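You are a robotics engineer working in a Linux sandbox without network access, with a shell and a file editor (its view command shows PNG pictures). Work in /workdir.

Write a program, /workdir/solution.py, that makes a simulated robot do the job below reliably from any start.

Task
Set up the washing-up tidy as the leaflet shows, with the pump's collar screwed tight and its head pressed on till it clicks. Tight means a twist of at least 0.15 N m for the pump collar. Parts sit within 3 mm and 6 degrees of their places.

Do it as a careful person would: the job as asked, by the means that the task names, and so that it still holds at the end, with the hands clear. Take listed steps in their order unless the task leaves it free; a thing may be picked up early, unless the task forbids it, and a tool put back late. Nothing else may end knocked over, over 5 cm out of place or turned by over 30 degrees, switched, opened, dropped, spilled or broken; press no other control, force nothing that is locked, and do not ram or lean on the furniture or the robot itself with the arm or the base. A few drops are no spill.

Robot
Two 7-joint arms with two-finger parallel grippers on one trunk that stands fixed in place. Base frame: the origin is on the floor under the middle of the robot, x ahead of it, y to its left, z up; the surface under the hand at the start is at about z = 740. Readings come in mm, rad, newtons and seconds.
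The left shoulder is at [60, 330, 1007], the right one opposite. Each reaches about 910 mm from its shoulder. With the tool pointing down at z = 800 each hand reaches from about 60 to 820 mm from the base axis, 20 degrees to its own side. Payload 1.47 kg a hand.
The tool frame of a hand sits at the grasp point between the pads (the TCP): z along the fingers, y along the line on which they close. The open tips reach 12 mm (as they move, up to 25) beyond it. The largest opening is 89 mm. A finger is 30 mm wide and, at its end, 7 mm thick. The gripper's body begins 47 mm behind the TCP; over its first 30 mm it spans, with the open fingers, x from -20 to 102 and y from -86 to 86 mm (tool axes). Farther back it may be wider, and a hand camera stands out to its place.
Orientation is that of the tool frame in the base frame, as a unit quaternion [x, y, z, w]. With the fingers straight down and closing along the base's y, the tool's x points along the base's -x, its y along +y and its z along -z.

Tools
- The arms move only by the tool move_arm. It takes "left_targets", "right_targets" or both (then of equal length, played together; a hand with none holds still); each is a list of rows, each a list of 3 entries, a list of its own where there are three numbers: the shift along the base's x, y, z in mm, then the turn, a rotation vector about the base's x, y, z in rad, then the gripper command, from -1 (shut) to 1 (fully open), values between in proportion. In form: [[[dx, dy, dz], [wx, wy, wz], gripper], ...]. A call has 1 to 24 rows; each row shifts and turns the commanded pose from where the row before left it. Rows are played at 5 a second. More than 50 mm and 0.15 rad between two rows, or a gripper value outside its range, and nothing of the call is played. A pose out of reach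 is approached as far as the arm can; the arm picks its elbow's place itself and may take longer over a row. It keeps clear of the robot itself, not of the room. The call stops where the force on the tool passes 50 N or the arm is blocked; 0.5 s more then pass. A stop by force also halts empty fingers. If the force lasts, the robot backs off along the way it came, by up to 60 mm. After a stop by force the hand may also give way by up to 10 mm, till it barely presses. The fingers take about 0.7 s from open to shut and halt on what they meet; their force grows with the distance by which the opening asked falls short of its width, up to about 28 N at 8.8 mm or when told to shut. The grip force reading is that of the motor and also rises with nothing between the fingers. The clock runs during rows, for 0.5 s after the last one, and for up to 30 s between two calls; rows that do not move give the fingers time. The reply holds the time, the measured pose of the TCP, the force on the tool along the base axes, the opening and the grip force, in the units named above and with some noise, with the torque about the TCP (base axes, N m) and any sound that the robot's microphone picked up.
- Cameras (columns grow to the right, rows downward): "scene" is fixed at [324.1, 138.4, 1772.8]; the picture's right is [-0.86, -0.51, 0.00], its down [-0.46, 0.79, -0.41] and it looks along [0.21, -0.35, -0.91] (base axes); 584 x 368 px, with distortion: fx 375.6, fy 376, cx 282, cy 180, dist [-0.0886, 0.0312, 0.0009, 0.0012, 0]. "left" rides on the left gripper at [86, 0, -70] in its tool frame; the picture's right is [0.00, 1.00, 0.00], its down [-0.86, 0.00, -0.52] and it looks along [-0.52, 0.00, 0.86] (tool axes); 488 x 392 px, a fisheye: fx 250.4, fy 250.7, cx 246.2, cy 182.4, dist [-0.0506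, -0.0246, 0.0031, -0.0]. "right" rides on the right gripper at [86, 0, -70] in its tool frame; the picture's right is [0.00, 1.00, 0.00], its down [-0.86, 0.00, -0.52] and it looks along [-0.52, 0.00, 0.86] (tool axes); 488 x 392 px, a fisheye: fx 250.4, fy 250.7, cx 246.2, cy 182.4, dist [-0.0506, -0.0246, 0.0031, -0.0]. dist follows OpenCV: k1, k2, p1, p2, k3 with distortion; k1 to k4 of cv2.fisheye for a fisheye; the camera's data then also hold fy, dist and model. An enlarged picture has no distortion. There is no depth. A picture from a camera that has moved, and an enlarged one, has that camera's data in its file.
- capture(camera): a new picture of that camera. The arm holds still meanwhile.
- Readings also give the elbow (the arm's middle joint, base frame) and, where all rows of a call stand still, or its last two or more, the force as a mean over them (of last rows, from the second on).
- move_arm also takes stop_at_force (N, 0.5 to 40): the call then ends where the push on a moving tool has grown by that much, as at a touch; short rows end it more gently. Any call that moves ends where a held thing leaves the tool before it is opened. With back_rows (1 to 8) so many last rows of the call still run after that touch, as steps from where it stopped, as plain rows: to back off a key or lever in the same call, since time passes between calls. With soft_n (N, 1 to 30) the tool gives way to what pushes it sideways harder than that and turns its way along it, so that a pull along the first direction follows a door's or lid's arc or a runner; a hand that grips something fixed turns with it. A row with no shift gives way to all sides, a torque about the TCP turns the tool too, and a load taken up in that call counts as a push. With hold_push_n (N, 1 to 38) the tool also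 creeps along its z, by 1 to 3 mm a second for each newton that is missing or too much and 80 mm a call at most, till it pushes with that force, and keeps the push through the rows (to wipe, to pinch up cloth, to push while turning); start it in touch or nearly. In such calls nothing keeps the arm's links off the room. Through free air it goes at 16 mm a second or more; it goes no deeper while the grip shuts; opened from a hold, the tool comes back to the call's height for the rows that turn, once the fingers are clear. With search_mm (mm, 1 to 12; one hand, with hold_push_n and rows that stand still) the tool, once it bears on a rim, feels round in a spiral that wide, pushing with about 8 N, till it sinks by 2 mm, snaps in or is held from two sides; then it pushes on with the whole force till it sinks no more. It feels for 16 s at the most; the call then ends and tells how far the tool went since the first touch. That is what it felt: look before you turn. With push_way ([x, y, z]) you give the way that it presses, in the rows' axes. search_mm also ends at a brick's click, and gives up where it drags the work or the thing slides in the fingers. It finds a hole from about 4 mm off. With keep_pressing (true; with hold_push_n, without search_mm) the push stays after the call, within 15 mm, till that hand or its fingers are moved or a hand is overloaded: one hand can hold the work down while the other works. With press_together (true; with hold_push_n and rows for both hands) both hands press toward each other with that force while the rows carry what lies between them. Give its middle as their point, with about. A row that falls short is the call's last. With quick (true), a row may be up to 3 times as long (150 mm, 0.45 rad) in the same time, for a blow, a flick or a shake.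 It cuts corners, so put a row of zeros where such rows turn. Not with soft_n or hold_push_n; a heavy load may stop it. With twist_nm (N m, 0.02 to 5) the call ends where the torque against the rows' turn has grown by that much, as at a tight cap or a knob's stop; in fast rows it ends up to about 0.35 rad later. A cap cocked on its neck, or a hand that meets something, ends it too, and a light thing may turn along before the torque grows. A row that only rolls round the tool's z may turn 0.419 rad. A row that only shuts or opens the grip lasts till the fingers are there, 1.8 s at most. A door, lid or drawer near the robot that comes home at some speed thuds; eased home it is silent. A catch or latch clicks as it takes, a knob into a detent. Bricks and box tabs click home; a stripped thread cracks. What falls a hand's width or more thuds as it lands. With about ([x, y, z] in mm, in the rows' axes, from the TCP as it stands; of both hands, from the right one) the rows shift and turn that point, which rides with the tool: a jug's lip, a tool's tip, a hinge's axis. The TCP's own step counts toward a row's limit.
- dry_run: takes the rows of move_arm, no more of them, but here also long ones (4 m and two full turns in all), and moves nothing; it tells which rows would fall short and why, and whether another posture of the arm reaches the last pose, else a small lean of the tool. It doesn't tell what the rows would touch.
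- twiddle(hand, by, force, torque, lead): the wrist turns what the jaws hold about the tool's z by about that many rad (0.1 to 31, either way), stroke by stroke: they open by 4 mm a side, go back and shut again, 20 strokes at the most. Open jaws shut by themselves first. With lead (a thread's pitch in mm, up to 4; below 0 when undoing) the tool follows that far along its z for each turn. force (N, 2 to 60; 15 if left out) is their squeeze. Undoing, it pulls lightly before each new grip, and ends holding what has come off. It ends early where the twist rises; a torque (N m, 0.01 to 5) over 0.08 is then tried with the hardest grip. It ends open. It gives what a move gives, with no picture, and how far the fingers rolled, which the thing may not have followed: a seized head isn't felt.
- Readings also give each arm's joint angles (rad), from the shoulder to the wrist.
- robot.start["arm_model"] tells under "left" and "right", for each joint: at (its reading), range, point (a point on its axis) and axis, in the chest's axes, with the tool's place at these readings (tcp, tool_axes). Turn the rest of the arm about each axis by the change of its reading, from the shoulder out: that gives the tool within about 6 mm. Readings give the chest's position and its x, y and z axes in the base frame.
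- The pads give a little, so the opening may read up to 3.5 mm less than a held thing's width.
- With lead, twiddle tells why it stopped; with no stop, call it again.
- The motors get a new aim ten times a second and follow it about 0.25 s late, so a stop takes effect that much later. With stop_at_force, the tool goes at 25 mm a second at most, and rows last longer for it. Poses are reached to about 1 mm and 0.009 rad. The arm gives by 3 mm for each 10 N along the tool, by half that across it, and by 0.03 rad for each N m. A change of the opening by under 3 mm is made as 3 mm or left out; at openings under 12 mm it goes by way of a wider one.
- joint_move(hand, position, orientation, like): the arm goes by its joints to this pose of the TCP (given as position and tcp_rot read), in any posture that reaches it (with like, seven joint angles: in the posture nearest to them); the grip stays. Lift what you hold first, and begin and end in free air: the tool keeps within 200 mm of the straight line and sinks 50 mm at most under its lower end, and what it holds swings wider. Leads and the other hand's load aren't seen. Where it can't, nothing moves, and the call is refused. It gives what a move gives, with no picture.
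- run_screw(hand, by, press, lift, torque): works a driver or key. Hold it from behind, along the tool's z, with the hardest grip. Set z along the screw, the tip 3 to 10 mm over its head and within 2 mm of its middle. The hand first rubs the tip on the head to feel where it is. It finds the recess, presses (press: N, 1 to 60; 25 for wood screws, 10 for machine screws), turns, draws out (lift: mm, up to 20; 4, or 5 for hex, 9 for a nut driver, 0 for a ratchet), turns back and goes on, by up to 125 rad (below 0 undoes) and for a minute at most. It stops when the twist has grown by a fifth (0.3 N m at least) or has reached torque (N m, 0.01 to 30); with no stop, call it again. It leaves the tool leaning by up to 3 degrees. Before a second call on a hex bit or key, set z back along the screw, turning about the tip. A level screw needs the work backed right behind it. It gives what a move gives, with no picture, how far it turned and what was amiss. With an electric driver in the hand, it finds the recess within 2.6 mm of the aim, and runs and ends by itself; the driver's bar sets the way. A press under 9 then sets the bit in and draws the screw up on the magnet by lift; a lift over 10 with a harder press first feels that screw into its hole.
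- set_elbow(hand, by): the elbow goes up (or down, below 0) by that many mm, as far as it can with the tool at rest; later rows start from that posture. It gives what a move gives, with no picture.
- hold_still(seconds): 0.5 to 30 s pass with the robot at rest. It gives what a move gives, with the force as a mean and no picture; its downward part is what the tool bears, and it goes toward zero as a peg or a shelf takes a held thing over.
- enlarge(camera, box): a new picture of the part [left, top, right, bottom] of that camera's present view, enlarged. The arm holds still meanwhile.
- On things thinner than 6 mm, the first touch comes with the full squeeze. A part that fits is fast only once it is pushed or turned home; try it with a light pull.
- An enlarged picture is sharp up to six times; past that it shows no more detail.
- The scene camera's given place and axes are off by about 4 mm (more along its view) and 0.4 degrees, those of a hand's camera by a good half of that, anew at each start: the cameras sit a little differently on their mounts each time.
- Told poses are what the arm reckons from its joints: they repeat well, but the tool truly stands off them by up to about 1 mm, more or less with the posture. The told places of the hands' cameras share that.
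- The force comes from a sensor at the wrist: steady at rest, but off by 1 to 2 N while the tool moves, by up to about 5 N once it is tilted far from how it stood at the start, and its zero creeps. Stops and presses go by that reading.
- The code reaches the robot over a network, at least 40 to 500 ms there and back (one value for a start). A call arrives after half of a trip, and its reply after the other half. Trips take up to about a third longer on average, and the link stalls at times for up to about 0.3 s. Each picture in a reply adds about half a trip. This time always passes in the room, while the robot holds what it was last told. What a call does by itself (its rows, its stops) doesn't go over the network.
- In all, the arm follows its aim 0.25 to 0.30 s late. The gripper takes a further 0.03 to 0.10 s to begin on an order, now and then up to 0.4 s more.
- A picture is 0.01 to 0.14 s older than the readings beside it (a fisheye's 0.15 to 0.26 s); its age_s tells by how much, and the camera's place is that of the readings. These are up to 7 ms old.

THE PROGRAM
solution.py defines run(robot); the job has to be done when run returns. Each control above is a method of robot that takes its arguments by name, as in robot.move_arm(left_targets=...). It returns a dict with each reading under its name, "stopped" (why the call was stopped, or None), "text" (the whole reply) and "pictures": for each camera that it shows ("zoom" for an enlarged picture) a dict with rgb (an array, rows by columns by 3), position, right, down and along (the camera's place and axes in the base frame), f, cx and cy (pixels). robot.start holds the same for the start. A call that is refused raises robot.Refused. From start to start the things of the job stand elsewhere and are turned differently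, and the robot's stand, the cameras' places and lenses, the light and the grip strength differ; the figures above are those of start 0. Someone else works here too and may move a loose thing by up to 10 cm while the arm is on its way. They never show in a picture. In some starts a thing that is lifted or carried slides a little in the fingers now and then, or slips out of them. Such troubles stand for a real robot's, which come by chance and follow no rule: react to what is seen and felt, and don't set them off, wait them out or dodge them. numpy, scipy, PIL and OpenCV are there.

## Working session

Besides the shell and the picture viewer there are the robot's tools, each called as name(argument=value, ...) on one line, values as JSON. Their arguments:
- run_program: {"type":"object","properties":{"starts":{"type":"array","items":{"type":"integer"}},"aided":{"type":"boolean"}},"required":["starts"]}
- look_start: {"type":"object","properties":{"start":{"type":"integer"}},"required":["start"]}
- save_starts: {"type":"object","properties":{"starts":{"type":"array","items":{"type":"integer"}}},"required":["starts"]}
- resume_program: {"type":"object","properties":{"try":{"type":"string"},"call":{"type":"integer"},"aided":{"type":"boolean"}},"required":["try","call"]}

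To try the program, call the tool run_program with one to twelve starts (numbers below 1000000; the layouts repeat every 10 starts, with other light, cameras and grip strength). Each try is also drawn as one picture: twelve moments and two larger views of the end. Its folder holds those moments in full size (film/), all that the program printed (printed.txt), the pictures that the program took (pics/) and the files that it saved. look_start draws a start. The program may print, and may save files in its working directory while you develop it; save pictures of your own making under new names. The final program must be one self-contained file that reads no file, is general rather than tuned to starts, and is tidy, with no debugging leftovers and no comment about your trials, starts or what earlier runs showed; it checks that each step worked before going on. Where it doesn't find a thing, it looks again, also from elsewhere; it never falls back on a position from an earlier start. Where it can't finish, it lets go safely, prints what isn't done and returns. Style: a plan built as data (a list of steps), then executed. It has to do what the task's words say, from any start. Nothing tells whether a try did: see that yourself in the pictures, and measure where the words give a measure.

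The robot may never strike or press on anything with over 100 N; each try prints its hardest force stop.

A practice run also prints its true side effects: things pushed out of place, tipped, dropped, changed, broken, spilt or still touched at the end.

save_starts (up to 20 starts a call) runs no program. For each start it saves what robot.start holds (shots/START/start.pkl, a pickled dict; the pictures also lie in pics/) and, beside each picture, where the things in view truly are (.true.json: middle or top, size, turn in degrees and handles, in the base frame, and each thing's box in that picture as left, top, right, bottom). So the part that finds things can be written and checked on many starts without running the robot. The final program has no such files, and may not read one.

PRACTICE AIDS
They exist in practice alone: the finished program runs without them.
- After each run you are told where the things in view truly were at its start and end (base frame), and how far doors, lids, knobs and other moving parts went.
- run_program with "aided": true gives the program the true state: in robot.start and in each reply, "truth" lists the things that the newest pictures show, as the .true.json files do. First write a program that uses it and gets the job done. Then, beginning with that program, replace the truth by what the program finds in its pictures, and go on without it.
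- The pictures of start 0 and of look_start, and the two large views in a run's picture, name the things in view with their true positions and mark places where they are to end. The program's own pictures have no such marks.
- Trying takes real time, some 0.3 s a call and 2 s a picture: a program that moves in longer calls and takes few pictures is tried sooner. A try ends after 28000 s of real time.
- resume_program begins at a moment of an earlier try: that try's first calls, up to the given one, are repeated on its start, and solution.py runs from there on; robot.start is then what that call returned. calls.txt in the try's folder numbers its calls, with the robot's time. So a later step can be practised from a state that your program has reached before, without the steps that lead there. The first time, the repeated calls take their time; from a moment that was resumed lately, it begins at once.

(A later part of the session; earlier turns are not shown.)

```bash
cd /workdir; cat src/a_geometry.py src/b_body.py src/c_things.py
```

```text
"""Sets up the washing-up tidy as its leaflet shows.

The parts are found and measured by fitting their shapes to the pictures of the hand cameras.
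Grips and paths are chosen with a model of the arms and of the things on the bench.
Lengths are in mm and angles in rad; a pose is a 4 x 4 matrix.
"""
import itertools
from contextlib import contextmanager, suppress
from dataclasses import dataclass, replace
from functools import cached_property, lru_cache, partial
from operator import attrgetter, itemgetter
from types import SimpleNamespace

import cv2
import numpy as np
from scipy.sparse.csgraph import dijkstra
from scipy.spatial import Delaunay, cKDTree
from scipy.spatial.transform import Rotation

X, Y, Z = np.eye(3)
DEG = np.pi / 180


# ---------------------------------------------------------------- poses

def length(v):
    return np.linalg.norm(v, axis=-1)


def unit(v):
    return np.asarray(v, float) / np.maximum(length(v), 1e-9)[..., None]


def rot(rotvec):
    return Rotation.from_rotvec(rotvec).as_matrix()


def rotvec_of(matrix):
    return Rotation.from_matrix(matrix).as_rotvec()


def pose_of(position=(0, 0, 0), axes=np.eye(3)):
    """A pose, or a stack of poses from stacks of positions or axes."""
    pose = np.zeros(np.broadcast_shapes(np.shape(position)[:-1], np.shape(axes)[:-2]) + (4, 4))
    pose[..., :3, :3], pose[..., :3, 3], pose[..., 3, 3] = axes, position, 1
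    return pose


def turned(rotvec):
    return pose_of(axes=rot(rotvec))


def inv(pose):
    return np.linalg.inv(pose)


def carry(pose, points):
    """Points given in the frame `pose`, in its parent frame; for a stack of poses, a stack of them."""
    origin = pose[:3, 3] if pose.ndim == 2 else pose[..., None, :3, 3]
    return np.asarray(points) @ pose[..., :3, :3].swapaxes(-1, -2) + origin


def shifted(pose, shift):
    return pose_of(shift) @ pose


def backed(tool, by):
    """The tool's pose drawn back along its fingers."""
    return tool @ pose_of(np.multiply.outer(by, -Z))


def spins(count):
    """Turns about z, evenly spread round the circle."""
    return turned(np.outer(np.arange(count) * 2 * np.pi / count, Z))


def twisted(pose, twist, pivot):
    """The pose turned by twist[3:] about `pivot` and shifted by twist[:3]."""
    return pose_of(pivot + twist[:3]) @ turned(twist[3:]) @ pose_of(-pivot) @ pose


def twist_between(before, after, point):
    """The shift of a point of a body, and the body's turn, from one pose to another."""
    return np.hstack([carry(after, point) - carry(before, point), rotvec_of(after[:3, :3] @ before[:3, :3].T)])


def angle_between(a, b):
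    return np.arccos(np.clip((unit(a) * unit(b)).sum(axis=-1), -1, 1))


def turn_onto(a, b):
    """The shortest rotation vector that turns direction a into direction b."""
    return unit(np.cross(a, b)) * angle_between(a, b)


def levelled(pose, pivot):
    """The pose stood upright about a point of its own."""
    return pose_of(carry(pose, pivot), rot(heading(pose[:3, 0]) * Z)) @ pose_of(-pivot)


def spread_ways(count):
    """Directions spread evenly over all sides."""
    heights, turns = np.linspace(-1, 1, 2 * count + 1)[1::2], 2.4 * np.arange(count)
    return np.column_stack([np.sqrt(1 - heights ** 2)[:, None] * np.column_stack([np.cos(turns), np.sin(turns)]), heights])


def heading(direction):
    return np.arctan2(direction[..., 1], direction[..., 0])


def wrapped(angle, period=2 * np.pi):
    return (angle + period / 2) % period - period / 2


# ---------------------------------------------------------------- meshes

class Mesh:
    """Triangles, with the edges that can show in a picture."""

    def __init__(self, *pieces):
        starts = np.cumsum([0] + [len(points) for points, _ in pieces])
        self.points = np.vstack([points for points, _ in pieces])
        faces = np.vstack([faces + start for (_, faces), start in zip(pieces, starts)])
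        _, first, same = np.unique(np.round(self.points, 3) + 0.0, axis=0, return_index=True, return_inverse=True)
        faces = first[same.ravel()][faces]
        corners = self.points[faces]
        normals = np.cross(corners[:, 1] - corners[:, 0], corners[:, 2] - corners[:, 0])
        areas = np.linalg.norm(normals, axis=1) / 2
        self.faces, self.normals, self.areas = faces[areas > 1e-6], unit(normals[areas > 1e-6]), areas[areas > 1e-6]
        sides = np.sort(self.faces[:, [0, 1, 1, 2, 2, 0]].reshape(-1, 2), axis=1)
        order = np.lexsort(sides.T)
        pairs = np.flatnonzero((sides[order[:-1]] == sides[order[1:]]).all(axis=1))
        self.edges = sides[order[pairs]]
        self.beside = np.stack([order[pairs], order[pairs + 1]], axis=1) // 3
        self.creased = (self.normals[self.beside[:, 0]] * self.normals[self.beside[:, 1]]).sum(axis=1) < np.cos(52 * DEG)
        self.middle = (self.points.min(axis=0) + self.points.max(axis=0)) / 2
        self.radius = np.linalg.norm(self.points - self.middle, axis=1).max()

    def scatter(self, count):
        """Points spread evenly over the surface, and the normals there."""
        chance = np.random.default_rng(0)
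        which = np.searchsorted(np.cumsum(self.areas) / self.areas.sum(), (np.arange(count) + 0.5) / count)
        shares = chance.dirichlet(np.ones(3), count)
        return np.einsum('nk,nkj->nj', shares, self.points[self.faces[which]]), self.normals[which]


def loft(rings, capped=(True, True)):
    """A skin over closed rings of equally many points, which run anticlockwise about the way it grows."""
    rings = np.array(rings, float)
    if capped[0]:
        rings = np.concatenate([np.broadcast_to(rings[0].mean(axis=0), rings[:1].shape), rings])
    if capped[1]:
        rings = np.concatenate([rings, np.broadcast_to(rings[-1].mean(axis=0), rings[:1].shape)])
    index = np.arange(rings.shape[0] * rings.shape[1]).reshape(rings.shape[:2])
    beside = np.roll(index, -1, axis=1)
    faces = np.stack([index[:-1], beside[:-1], beside[1:], index[:-1], beside[1:], index[1:]], axis=-1)
    return rings.reshape(-1, 3), faces.reshape(-1, 3)


def ring(half_x, half_y, corner, z, at=(0, 0), steps=4):
    """A rectangle with round corners; a circle where all three sizes agree."""
    angles = (np.arange(4)[:, None] + np.linspace(0, 1, steps + 1)) * np.pi / 2
    signs = np.array([[1, 1], [-1, 1], [-1, -1], [1, -1]])[:, None]
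    flat = signs * [half_x - corner, half_y - corner] + corner * np.stack([np.cos(angles), np.sin(angles)], axis=-1)
    return np.column_stack([flat.reshape(-1, 2) + at, np.full(4 * (steps + 1), z)])


def lathe(profile, steps=10):
    """A round body from (radius, height) pairs, listed from the bottom outward and up."""
    return loft([ring(r, r, r, z, steps=steps) for r, z in profile])


def block(low, high):
    (x, y, _), (half_x, half_y, _) = np.add(low, high) / 2, np.subtract(high, low) / 2
    return loft([ring(half_x, half_y, 0, z, (x, y), 1) for z in (low[2], high[2])])


def tube(path, radius):
    """A round bar along (x, z) points."""
    path = np.array([(x, 0, z) for x, z in path], float)
    legs = unit(np.diff(path, axis=0))
    ways = unit(np.vstack([legs[:1], legs[:-1] + legs[1:], legs[-1:]]))
    circle = ring(radius, radius, radius, 0)
    return loft([point + circle[:, :1] * np.cross(Y, way) + circle[:, 1:2] * Y for point, way in zip(path, ways)])


def plate(outline, holes):
    """A level face inside one ring, with holes."""
    def dense(loop):
        ends = np.roll(loop, -1, axis=0)
        return np.vstack([np.linspace(a, b, int(np.linalg.norm(b - a) // 12) + 1, endpoint=False) for a, b in zip(loop, ends)])
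    loops = [dense(loop) for loop in [outline] + holes]
    points = np.vstack(loops)
    owner = np.repeat(np.arange(len(loops)), [len(loop) for loop in loops])
    faces = Delaunay(points[:, :2]).simplices
    return points, faces[(owner[faces] != owner[faces[:, :1]]).any(axis=1) | (owner[faces[:, 0]] == 0)]


# ---------------------------------------------------------------- the robot's body

TABLE = 740.0
WIDE_OPEN = 88.8
CAMERA = pose_of((85.8, 0, -70.3), np.column_stack([Y, unit((-0.8559, 0, -0.5172)), unit((-0.5172, 0, 0.8559))]))
PARKED = np.array([0.0, -0.55, 0.0, 2.15, 0.0, 1.45, -2.5])
LOWEST = np.array([-1.7, -1.3, -0.9, 0.58, -2.2, -1.4, -2.88])     # joint ranges, with room to spare
HIGHEST = np.array([1.7, 1.7, 0.9, 2.8, 2.2, 2.4, 2.88])


def tip_length(opening):
    """How far the finger tips reach beyond the TCP."""
    return np.sqrt(55 ** 2 - (opening / 2 - 8.9) ** 2) - 30


def gap_for(width):
    """The opening with which the fingers go over a thing."""
    return min(round(width + 11), 88)


def withdrawn(tool, by):
    """The tool's pose drawn back from a grip: upward where the fingers point about down, else along them."""
    closing, fingers = tool[..., :3, 1], tool[..., :3, 2]
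    way = np.where(fingers[..., 2:] < -np.cos(35 * DEG), unit(Z - closing * closing[..., 2:]), -fingers)
    return shifted(tool, way * np.asarray(by)[..., None])


def ball_block(low, high, radius):
    """Balls (x, y, z, radius) that fill a box."""
    spans = [np.linspace(a + radius, b - radius, int(np.ceil((b - a) / (1.4 * radius) - 0.42))) if b - a > 2 * radius
             else [(a + b) / 2] for a, b in zip(low, high)]
    return np.array([(*centre, radius) for centre in itertools.product(*spans)])


def ball_row(start, end, radius):
    count = int(np.ceil(length(np.subtract(end, start)) / (0.8 * radius))) + 1
    return np.column_stack([np.linspace(start, end, count), np.full(count, radius)])


@lru_cache(None)
def hand_balls(opening):
    """Balls that cover a gripper with its camera, in the tool's frame."""
    pad, tip = opening / 2, tip_length(opening)
    knuckle = (0, np.interp(opening, (0, 44, 89), (38, 58, 73)), np.interp(opening, (0, 44, 89), (-39, -52, -68)))
    finger = np.vstack([ball_block((-16, pad, tip - 44), (16, pad + 6.5, tip), 3.25),
                        ball_block((-9, pad, tip - 52), (9, pad + 14, tip - 7), 7),
                        ball_row((0, pad + 14, tip - 56), knuckle, 16)])
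    return np.vstack([finger, finger * [1, -1, 1, 1],
                      ball_block((-24, -56, -90), (24, 56, -45), 20), ball_block((-42, -56, -155), (42, 56, -70), 28),
                      ball_block((68, -16, -101), (112, 16, -54), 16), ball_row((80, 0, -92), (37, 0, -120), 16),
                      ball_block((-61, -30, -128), (-29, 30, -72), 16), ball_row((0, 0, -150), (0, 0, -250), 50)])


class Arm:
    """One arm: its kinematics, its last readings and what it holds."""

    def __init__(self, hand, start):
        model = start['arm_model'][hand]
        chest = pose_of(start['chest position'], np.transpose(start['chest axes']))
        self.hand, self.lens = hand, start['pictures'][hand]
        self.zero = np.array(model['at'])
        self.pivots, self.axes = carry(chest, model['point']), unit(model['axis']) @ chest[:3, :3].T
        self.zero_tool = chest @ pose_of(model['tcp'], rot(rotvec_of(np.transpose(model['tool_axes']))))
        shoulder, _, upper, elbow, wrist = self.pivots[:5]
        forearm = self.axes[4] * (self.axes[4] @ (elbow - wrist))
        outward = self.axes * np.sign(shoulder[1])
        bulge = wrist + 80 * outward[5]
        self.limbs = {1: ball_row(shoulder - 60 * outward[1], upper, 75),
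                      3: np.vstack([ball_row(elbow - 40 * outward[3], elbow + 60 * outward[3], 65),
                                    ball_row(wrist + forearm, wrist + 0.6 * forearm, 60)]),
                      4: np.vstack([ball_row(wrist + 0.55 * forearm, bulge + 0.25 * forearm, 52),
                                    ball_row(bulge + 0.25 * forearm, bulge, 48)]),
                      5: np.vstack([ball_row(bulge, wrist - 25 * outward[5], 50), ball_row(wrist, backed(self.zero_tool, 250)[:3, 3], 52)])}
        self.mount = np.eye(4)      # where the camera truly sits, in the frame of its told pose
        self.white = None           # the bench's colour to this camera
        self.order = 1.0            # the gripper's standing command
        self.held = None            # the thing in the fingers
        self.hold = None            # its pose in the tool's frame
        self.grip = None            # the grip with which it was taken
        self.source = None          # the tool's pose when it was taken
        self.read(start)

    def read(self, reply):
        self.tool = pose_of(reply[f'{self.hand}_position'], Rotation.from_quat(reply[f'{self.hand}_tcp_rot']).as_matrix())
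        self.joints = np.array(reply[f'{self.hand}_joint angles'])
        self.opening = reply[f'{self.hand}_opening']
        self.force = np.array(reply[f'{self.hand}_wrist_force'])
        if self.held:
            self.held.pose = self.tool @ self.hold

    def links(self, joints):
        """For each row of joint angles, how each link has moved from the model's posture."""
        turns = rot(((joints - self.zero)[..., None] * self.axes).reshape(-1, 3)).reshape(-1, 7, 3, 3)
        links = pose_of(self.pivots - (turns @ self.pivots[..., None])[..., 0], turns)
        for i in range(1, 7):
            links[:, i] = links[:, i - 1] @ links[:, i]
        return links

    def tools(self, joints):
        return self.links(joints)[:, 6] @ self.zero_tool

    def solve(self, targets, seeds=None):
        """Joint angles with the elbow up for a stack of tool poses, and which of them are in reach."""
        joints = np.array(np.broadcast_to(PARKED if seeds is None else seeds, (len(targets), 7)))
        if seeds is None:
            joints[:, 0] = self.axes[0, 2] * heading(backed(targets, 250)[:, :3, 3] - self.pivots[0])
        for damping in np.geomspace(60, 3, 18 if seeds is None else 10):
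            links = self.links(joints)
            tools = links[:, 6] @ self.zero_tool
            axes = (links[:, :6, :3, :3] @ self.axes[:6, :, None])[..., 0]
            pivots = (links[:, :6, :3, :3] @ self.pivots[:6, :, None])[..., 0] + links[:, :6, :3, 3]
            effects = np.concatenate([np.cross(axes, tools[:, None, :3, 3] - pivots),
                                      200 * np.cross(axes, tools[:, None, :3, 2])], axis=2)
            misses = np.hstack([(targets - tools)[:, :3, 3], 200 * (targets - tools)[:, :3, 2]])
            pull = (damping * np.array([0, 0, 0.9, 0, 0.25, 0])) ** 2
            steps = np.linalg.solve(effects @ effects.swapaxes(1, 2) + np.diag(pull + damping ** 2),
                                    effects @ misses[..., None] - (pull * joints[:, :6])[..., None])[..., 0]
            steps /= np.maximum(np.abs(steps).max(axis=1, keepdims=True) / 0.5, 1)
            joints[:, :6] = np.clip(joints[:, :6] + steps, LOWEST[:6], HIGHEST[:6])
        left = inv(self.tools(joints)) @ targets
        joints[:, 6] += heading(left[:, :3, 0]) * np.sign(self.axes[6] @ self.zero_tool[:3, 2])
        if seeds is None:
            joints[:, 6] = wrapped(joints[:, 6])
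        return joints, (length(left[:, :3, 3]) < 1.5) & (length(left[:, :2, 2]) < 0.01) & (np.abs(joints[:, 6]) < HIGHEST[6])
< truncated lines 323-344 >
... / 1.6, (1.0 - elbow) / 0.4, (elbow - 2.45) / 0.25,
                (0.45 - wrist) / 0.4, (wrist - 2.0) / 0.3, (roll - 2.55) / 0.35]
    return sum(np.maximum(excess, 0) ** 2 for excess in excesses)


# ---------------------------------------------------------------- the things

ROUND = 24          # a round thing counts as having this many equal sides
UPRIGHT, UPSIDE_DOWN = np.eye(3), rot(np.pi * X)
ON_SIDE, ON_END = rot(90 * DEG * X), rot(90 * DEG * Y)
GRIP = np.dtype([('tool', float, (4, 4)), ('width', float), ('flaw', float), ('stand_off', float)])


@dataclass
class Pinch:
    """A place where the pads may close on a thing, from any side."""
    centre: tuple
    axes: list          # the lines on which they may close
    width: float
    depth: float        # how far the tips reach past the centre
    flaw: float = 0.0   # how much worse it holds than the best pinch
    aside: float = 0.0  # how far off the pads' middle the centre lies, either way


def fan(axis, about, count=ROUND):
    """Directions all round `about`, beginning with `axis`."""
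    return list(rot(np.outer(np.arange(count) * 2 * np.pi / count, about)) @ axis)


class Thing:
    """A shape with its colour, its ways of resting and of being held, and its pose once that is known.

    The colour is given relative to the bench's.
    """

    def __init__(self, name, pieces, colour, sides=1, rests=(UPRIGHT,), pinches=(), bears=True, wiry=False, headings=(-np.pi, np.pi)):
        self.name, self.mesh, self.colour = name, Mesh(*pieces), np.array(colour, float)
        self.sides, self.pinches = sides, pinches
        self.bears = bears          # whether other things can lie on it
        self.wiry = wiry            # whether any straight edge may pass for it in a single picture
        self.headings = headings    # between which it may be turned
        self.rests = [self.resting(axes) for axes in rests]
        self.skin = self.mesh.scatter(int(self.mesh.areas.sum() / (4 if pinches else 9)))[0]
        self.tree = cKDTree(self.skin)
        self.balls = np.column_stack([self.mesh.scatter(120)[0], np.full(120, 3.0)])
        outermost = np.unique((self.mesh.points @ spread_ways(60).T).argmax(axis=0))
        self.feet = np.vstack([self.mesh.points[outermost], self.balls[::5, :3]])
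        self.pose = None
        self.last = None        # where it was when it was lost from sight
        self.riders = set()     # the things that are seated on it
        self.stopovers = 0      # how often it has been set down on its way
        self.misses = []        # the grips with which the fingers have missed it

    @property
    def middle(self):
        return carry(self.pose, self.mesh.middle)

    @property
    def stack(self):
        """Itself and all that rides on it."""
        return [self] + [thing for rider in self.riders for thing in rider.stack]

    def lose(self):
        if self.pose is not None:
            self.last, self.pose = self.pose, None

    def move_to(self, pose):
        """Takes a newly measured pose; its riders go along."""
        before = self.last if self.pose is None else self.pose
        self.pose = pose if before is None else self.turned_like(pose, before)
        for rider in self.stack[1:]:
            if rider.pose is not None:
                rider.pose = self.pose @ inv(before) @ rider.pose

    def turned_like(self, pose, model):
        """Of the poses in which it looks the same as in `pose`, the one nearest to `model`."""
        (xx, xy), (yx, yy) = (inv(pose) @ model)[:2, :2]
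        off = np.arctan2(yx - xy, xx + yy)
        return pose @ turned((off if self.sides == ROUND else off - wrapped(off, 2 * np.pi / self.sides)) * Z)

    def apart(self, one, other):
        """How far its surface in one pose lies, on average, from its surface in the other."""
        return self.tree.query(carry(inv(other) @ one, self.balls[:, :3]))[0].mean()

    def resting(self, axes):
        """The pose, turned like this, in which it touches z = 0 with its middle over the origin."""
        x, y, _ = axes @ self.mesh.middle
        return pose_of((-x, -y, -(self.mesh.points @ axes[2]).min()), axes)

    def grip(self, tool, width, flaw=0.0):
        stand_off = tip_length(width) - carry(inv(tool), self.mesh.points)[:, 2].min() + 20
        return np.array([(tool, width, flaw, stand_off)], GRIP)

    def doubt(self, grips):
        """An extra cost for those grips that are like one that has missed."""
        return sum((3 * (np.abs(grips['tool'] - miss['tool'])[:, :3, :3].max(axis=(1, 2)) < 0.3) for miss in self.misses), np.zeros(len(grips)))

    def gap_to(self, tool, opening):
        """The narrowest gap between it and a hand with this pose in its own frame."""
        balls = moved_balls(tool, hand_balls(opening))
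        return (self.tree.query(balls[:, :3], distance_upper_bound=30)[0] - balls[:, 3]).min()

    @cached_property
    def grips(self):
        """All tool poses, in its own frame, at which the open fingers clear it and nothing but the shut pads touches it."""
        grips = []
        for pinch in self.pinches:
            for closing, aside in itertools.product(pinch.axes, {pinch.aside, -pinch.aside}):
                for way in fan(unit(np.cross(closing, Y if abs(closing[1]) < 0.5 else X)), closing, 48):
                    tool = pose_of(pinch.centre, np.column_stack([np.cross(closing, way), closing, way]))
                    tool = tool @ pose_of((aside, 0, pinch.depth - tip_length(pinch.width)))
                    if self.gap_to(tool, round(pinch.width)) > -0.9 and self.gap_to(tool, gap_for(pinch.width)) > 1.8:
                        grips.append(self.grip(tool, pinch.width, pinch.flaw))
        return np.concatenate(grips)


def tray_shape():
    outer = [ring(120 - i, 52 - i, 10 - i, z) for i, z in ((0, 0), (0, 22.5), (0.45, 23.55), (1.5, 24))]
    pockets = [[ring(half_x + i, half_y + i, corner + i, z, at, steps) for i, z in ((0.8, 24), (0, 20), (0, 9))]
               for at, half_x, half_y, corner, steps in (((-82, 0), 27.3, 27.3, 2.8, 2), ((0, -13), 42.1, 28.3, 2.8, 2),
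                                                         ((82, -13), 28.1, 28.1, 28.1, 10))]
    holes = [[ring(r, r, r, z, (x, 37)) for r, z in ((4.7, 24), (3.65, 20), (3.65, 9))] for x in (-25, 95)]
    return ([loft(outer, (True, False)), plate(outer[-1], [hollow[0] for hollow in pockets + holes])]
            + [loft(hollow, (False, True)) for hollow in pockets + holes])


def board_shape():
    return [loft([ring(280, 135, 15, z) for z in (0, 10)]),
            block((-200, 50, 10), (-170, 80, 54)), block((-62, 108, 10), (82, 128, 54))]


def leaflet_shape():
    """The leaning sheet and, as thin panels, the frames of its pictures."""
    panels = [(a, b, low, high) for low, high in ((98, 185), (185, 270)) for a, b in ((-199, -100), (-100, 0), (0, 99), (99, 199))]
    panels += [(-199, -100, 9, 98), (-100, 49, 9, 98), (55, 192, 17, 78)]
    pieces = [block((-210, 0, 0), (210, 3, 297))]
    pieces += [block((a + 0.1, -0.3, low + 0.1), (b - 0.1, 0.1, high - 0.1)) for a, b, low, high in panels]
    return [(points @ rot(28.5 * DEG * X), faces) for points, faces in pieces]


def cradle_shape():
    return ([block((x - 5, -27, 0), (x + 5, 27, 8)) for x in (-36, 36)]
            + [block((-40.99, y - 4, 8), (40.99, y + 4, 15.5)) for y in (-23, -7.67, 7.67, 23)]
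            + [block((-30, y - 2.9, 15.5), (30, y + 2.9, 41.4)) for y in (-23, 23)])


def flask_shape():
    body = [ring(26 - i, 26 - i, 7 - i, z) for i, z in ((2.6, 0), (0.8, 0.8), (0, 2.6), (0, 88.4), (0.8, 90.2), (2.6, 91))]
    neck = [(21.7, 90.5), (19.1, 96.2), (12.1, 100.8), (13.4, 105), (13.4, 118.8), (12.4, 119.9), (10.7, 119.9), (10.7, 91.5)]
    return [loft(body), lathe(neck)]


def collar_shape():
    profile = [(15, 0), (17.6, 0), (17.6, 16.5), (15.7, 18), (8.6, 18), (8.6, 15.2), (15, 15.2), (15, 0)]
    return [loft([ring(r, r, r, z, steps=10) for r, z in profile], (False, False))]


def rail_shape():
    bend = [(46 + 14 * np.cos(a), 121.5 + 14 * np.sin(a)) for a in np.linspace(0, np.pi / 2, 6)]
    half = [(60, 0), (60, 119.5)] + bend + [(44, 135.5)]
    return [tube(half + [(-x, z) for x, z in half[::-1]], 3)]


def make_things():
    brush = [(20.1, 0), (19.6, 26.5), (20.7, 26.5), (21.1, 30), (20.8, 35), (17.3, 39.7), (11, 41.7), (10.6, 49),
             (15.3, 56), (17, 62), (16.2, 67), (12.3, 70.4), (6, 71.7)]
    barrel = [(2.9, 0), (2.9, 65.5), (8.4, 73.6), (8.4, 105), (13, 105), (13, 107.5), (7.45, 107.5), (7.45, 120.6),
              (4, 123), (4, 137.9), (2.9, 139)]
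    dish = [(26, 0), (27, 1), (27, 25), (26, 26), (24.7, 26), (23.7, 25), (23.7, 5)]
    head = [lathe([(4, 12), (4, 0), (10.8, 0), (12, 19.4), (10, 22)]), tube([(9, 16), (37.8, 15.5), (45.1, 11)], 3.3)]
    spout_down = rot(12.5 * DEG * Y)
    return SimpleNamespace(
        tray=Thing('tray', tray_shape(), (0.42, 0.53, 0.49)),
        board=Thing('board', board_shape(), (0.83, 0.63, 0.45)),
        leaflet=Thing('leaflet', leaflet_shape(), (1.24, 1.24, 1.26), bears=False, headings=(-135 * DEG, -45 * DEG)),
        cradle=Thing('sponge cradle', cradle_shape(), (0.75, 0.59, 0.4), 2, (UPRIGHT, ON_SIDE, ON_END, UPSIDE_DOWN),
                     [Pinch((0, 0, 32), [Y], 52, 11), Pinch((0, 0, 35), [Y], 52, 6, 0.5),
                      Pinch((0, 0, 14), [Y], 54, 8, 1), Pinch((0, 20, 25), [Z, -Z], 34, 8, 2)]),
        dish=Thing('brush dish', [lathe(dish, 12)], (0.8, 0.75, 0.68), ROUND, (UPRIGHT, ON_END, UPSIDE_DOWN),
                   [Pinch((0, 0, 22), [Y], 54, 3.5, 0.5), Pinch((0, 0, 13), [Y], 54, 7), Pinch((0, 19, 13), [Z, -Z], 26, 10, 2),
                    Pinch((0, 22.7, 22), [Y, -Y], 8.7, 3.5, 1.5)]),
        brush=Thing('palm brush', [lathe(brush)], (0.94, 0.79, 0.56), ROUND, (UPRIGHT, ON_END),
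                    [Pinch((0, 0, 32), [Y], 42, 7), Pinch((0, 0, 62), [Y], 34, 10, 1)]),
        flask=Thing('flask', flask_shape(), (1.12, 1.07, 1.0), 4, (UPRIGHT, ON_END),
                    [Pinch((0, 0, 80), [Y], 52, 12), Pinch((0, 0, 65), [Y], 52, 12)]),
        barrel=Thing('pump barrel', [lathe(barrel, 8)], (0.92, 0.89, 0.87), ROUND, (rot(84.5 * DEG * Y),),
                     [Pinch((0, 0, 115), [Y], 15, 5), Pinch((0, 0, 125), [Y], 15, 10, 1), Pinch((0, 0, 87), [Y], 17, 6, 2)]),
        collar=Thing('pump collar', collar_shape(), (0.64, 0.64, 0.62), ROUND, (UPRIGHT, ON_END, UPSIDE_DOWN),
                     [Pinch((0, 0, 10), [Y], 35.5, 6), Pinch((0, 0, 14), [Y], 35.5, 4, 0.7), Pinch((0, 0, 4), [Y], 35.5, 4, 0.7),
                      Pinch((0, 12, 9), [Z, -Z], 18, 8, 2)]),
        head=Thing('pump head', head, (0.29, 0.28, 0.27), 1, (UPRIGHT, spout_down @ ON_SIDE, spout_down @ ON_SIDE.T, ON_END.T, UPSIDE_DOWN),
                   [Pinch((0, 0, 13), fan(Y, Z), 23.5, 8), Pinch((0, 0, 17), fan(Y, Z), 23.5, 5, 0.7),
                    Pinch((0, 0, 5.5), fan(Y, Z), 22, 6, 2, 12), Pinch((0, 0, 7), [Y, -Y], 22.5, 4, 2),
                    Pinch((0, 0, 11), [Z, -Z], 22, 6, 2.5), Pinch((17.5, 0, 13), [X, -X], 59, 7, 4),
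                    *(Pinch((29, 0, 15.7), fan(Y, X), 6.6, depth, flaw) for depth, flaw in ((10, 5), (7, 6), (4, 8)))]),
        rail=Thing('cloth rail', rail_shape(), (0.75, 0.7, 0.65), 2, (ON_SIDE,),
                   [Pinch((0, 0, 135.5), fan(Y, X), 6, 9), Pinch((0, 0, 135.5), [Z, -Z], 6, 1.5, 3),
                    Pinch((60, 0, 95), fan(Y, Z), 6, 6, 3), Pinch((60, 0, 95), [X, -X], 6, 1.5, 4),
                    Pinch((60, 0, 55), fan(Y, Z, 8), 6, 6, 4), Pinch((60, 0, 20), fan(Y, Z, 8), 6, 6, 5)], wiry=True))


@dataclass
class Seat:
    """Where a part belongs: at a point of another thing, upright and in line with a frame."""
    part: Thing
    base: Thing
    at: tuple
    frame: Thing
    depth: float                # how far the part sinks in
    entered: float = 5.0        # how far short of its place it is safely in
    leeway: float = 5.0         # how far aside it may seem to sit; more than its place allows where that guides it
    loose: float = 0.0          # how much higher it sits before it is screwed or pressed home
    push: float = 0.0           # with how many newtons the hand that brings it may press it on
    from_above: float = 0.0     # how much it matters that this hand comes from above
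    slack: tuple = np.inf       # by how many degrees it may stay turned about x, y and z, where its place lets it turn

    @property
    def pose(self):
        return pose_of(carry(self.base.pose, self.at), rot(heading(self.frame.pose[:3, 0]) * Z))

    @property
    def nearest(self):
        """The seated pose that asks the least turn of the part."""
        return self.part.turned_like(self.pose, self.part.pose)

    @property
    def miss(self):
        """The shift and turn that would seat the part."""
        return twist_between(self.part.pose, self.nearest, np.zeros(3))

    @property
    def holds(self):
        """Whether the part sits here; one that is fastened later may still be loose."""
        miss = twist_between(self.part.pose, self.nearest, self.part.mesh.middle)
        return (length(miss[:2]) < self.leeway and -self.loose - 4.5 < miss[2] < 4.5
                and length(miss[3:5]) < (12 if self.loose else 5.5) * DEG)

    @property
    def askew(self):
        """The turn that sets the seated part straight; none where it is straight enough."""
        return np.hstack([np.zeros(3), np.where(np.abs(self.miss[3:]) > np.multiply(self.slack, DEG), self.miss[3:], 0)])

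    @property
    def likely_poses(self):
        """Poses in which the part may have come to rest here."""
        heights = np.outer(np.arange(0, self.loose + 1, 2.5), Z)
        return (shifted(self.pose, heights)[:, None] @ spins(ROUND)[:ROUND // self.part.sides]).reshape(-1, 4, 4)


def make_seats(things):
    """The parts' places in the tidy, as the leaflet shows them, and the holders in which two of them come."""
    tray, board = things.tray, things.board
    return SimpleNamespace(
        cradle=Seat(things.cradle, tray, (0, -13, 9), tray, depth=15),
        dish=Seat(things.dish, tray, (82, -13, 9), tray, depth=15),
        brush=Seat(things.brush, things.dish, (0, 0, 5), tray, depth=21, leeway=2.4),
        flask=Seat(things.flask, tray, (-82, 0, 9), tray, depth=15),
        barrel=Seat(things.barrel, things.flask, (0, 0, 15), tray, depth=105),
        collar=Seat(things.collar, things.barrel, (0, 0, 93), tray, depth=46, entered=11, leeway=4, loose=8, from_above=2),
        head=Seat(things.head, things.barrel, (0, 0, 129), tray, depth=10, entered=6.5, leeway=4, loose=8, push=22, from_above=4,
                  slack=(np.inf, np.inf, 3.5)),
        rail=Seat(things.rail, tray, (35, 37, 9), tray, depth=15, leeway=8, from_above=4, slack=(1.3, 1.3, np.inf)),
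        barrel_holder=Seat(things.barrel, board, (-185, 65, 14), board, depth=40),
        rail_holder=Seat(things.rail, board, (10, 118, 14), board, depth=40))
```

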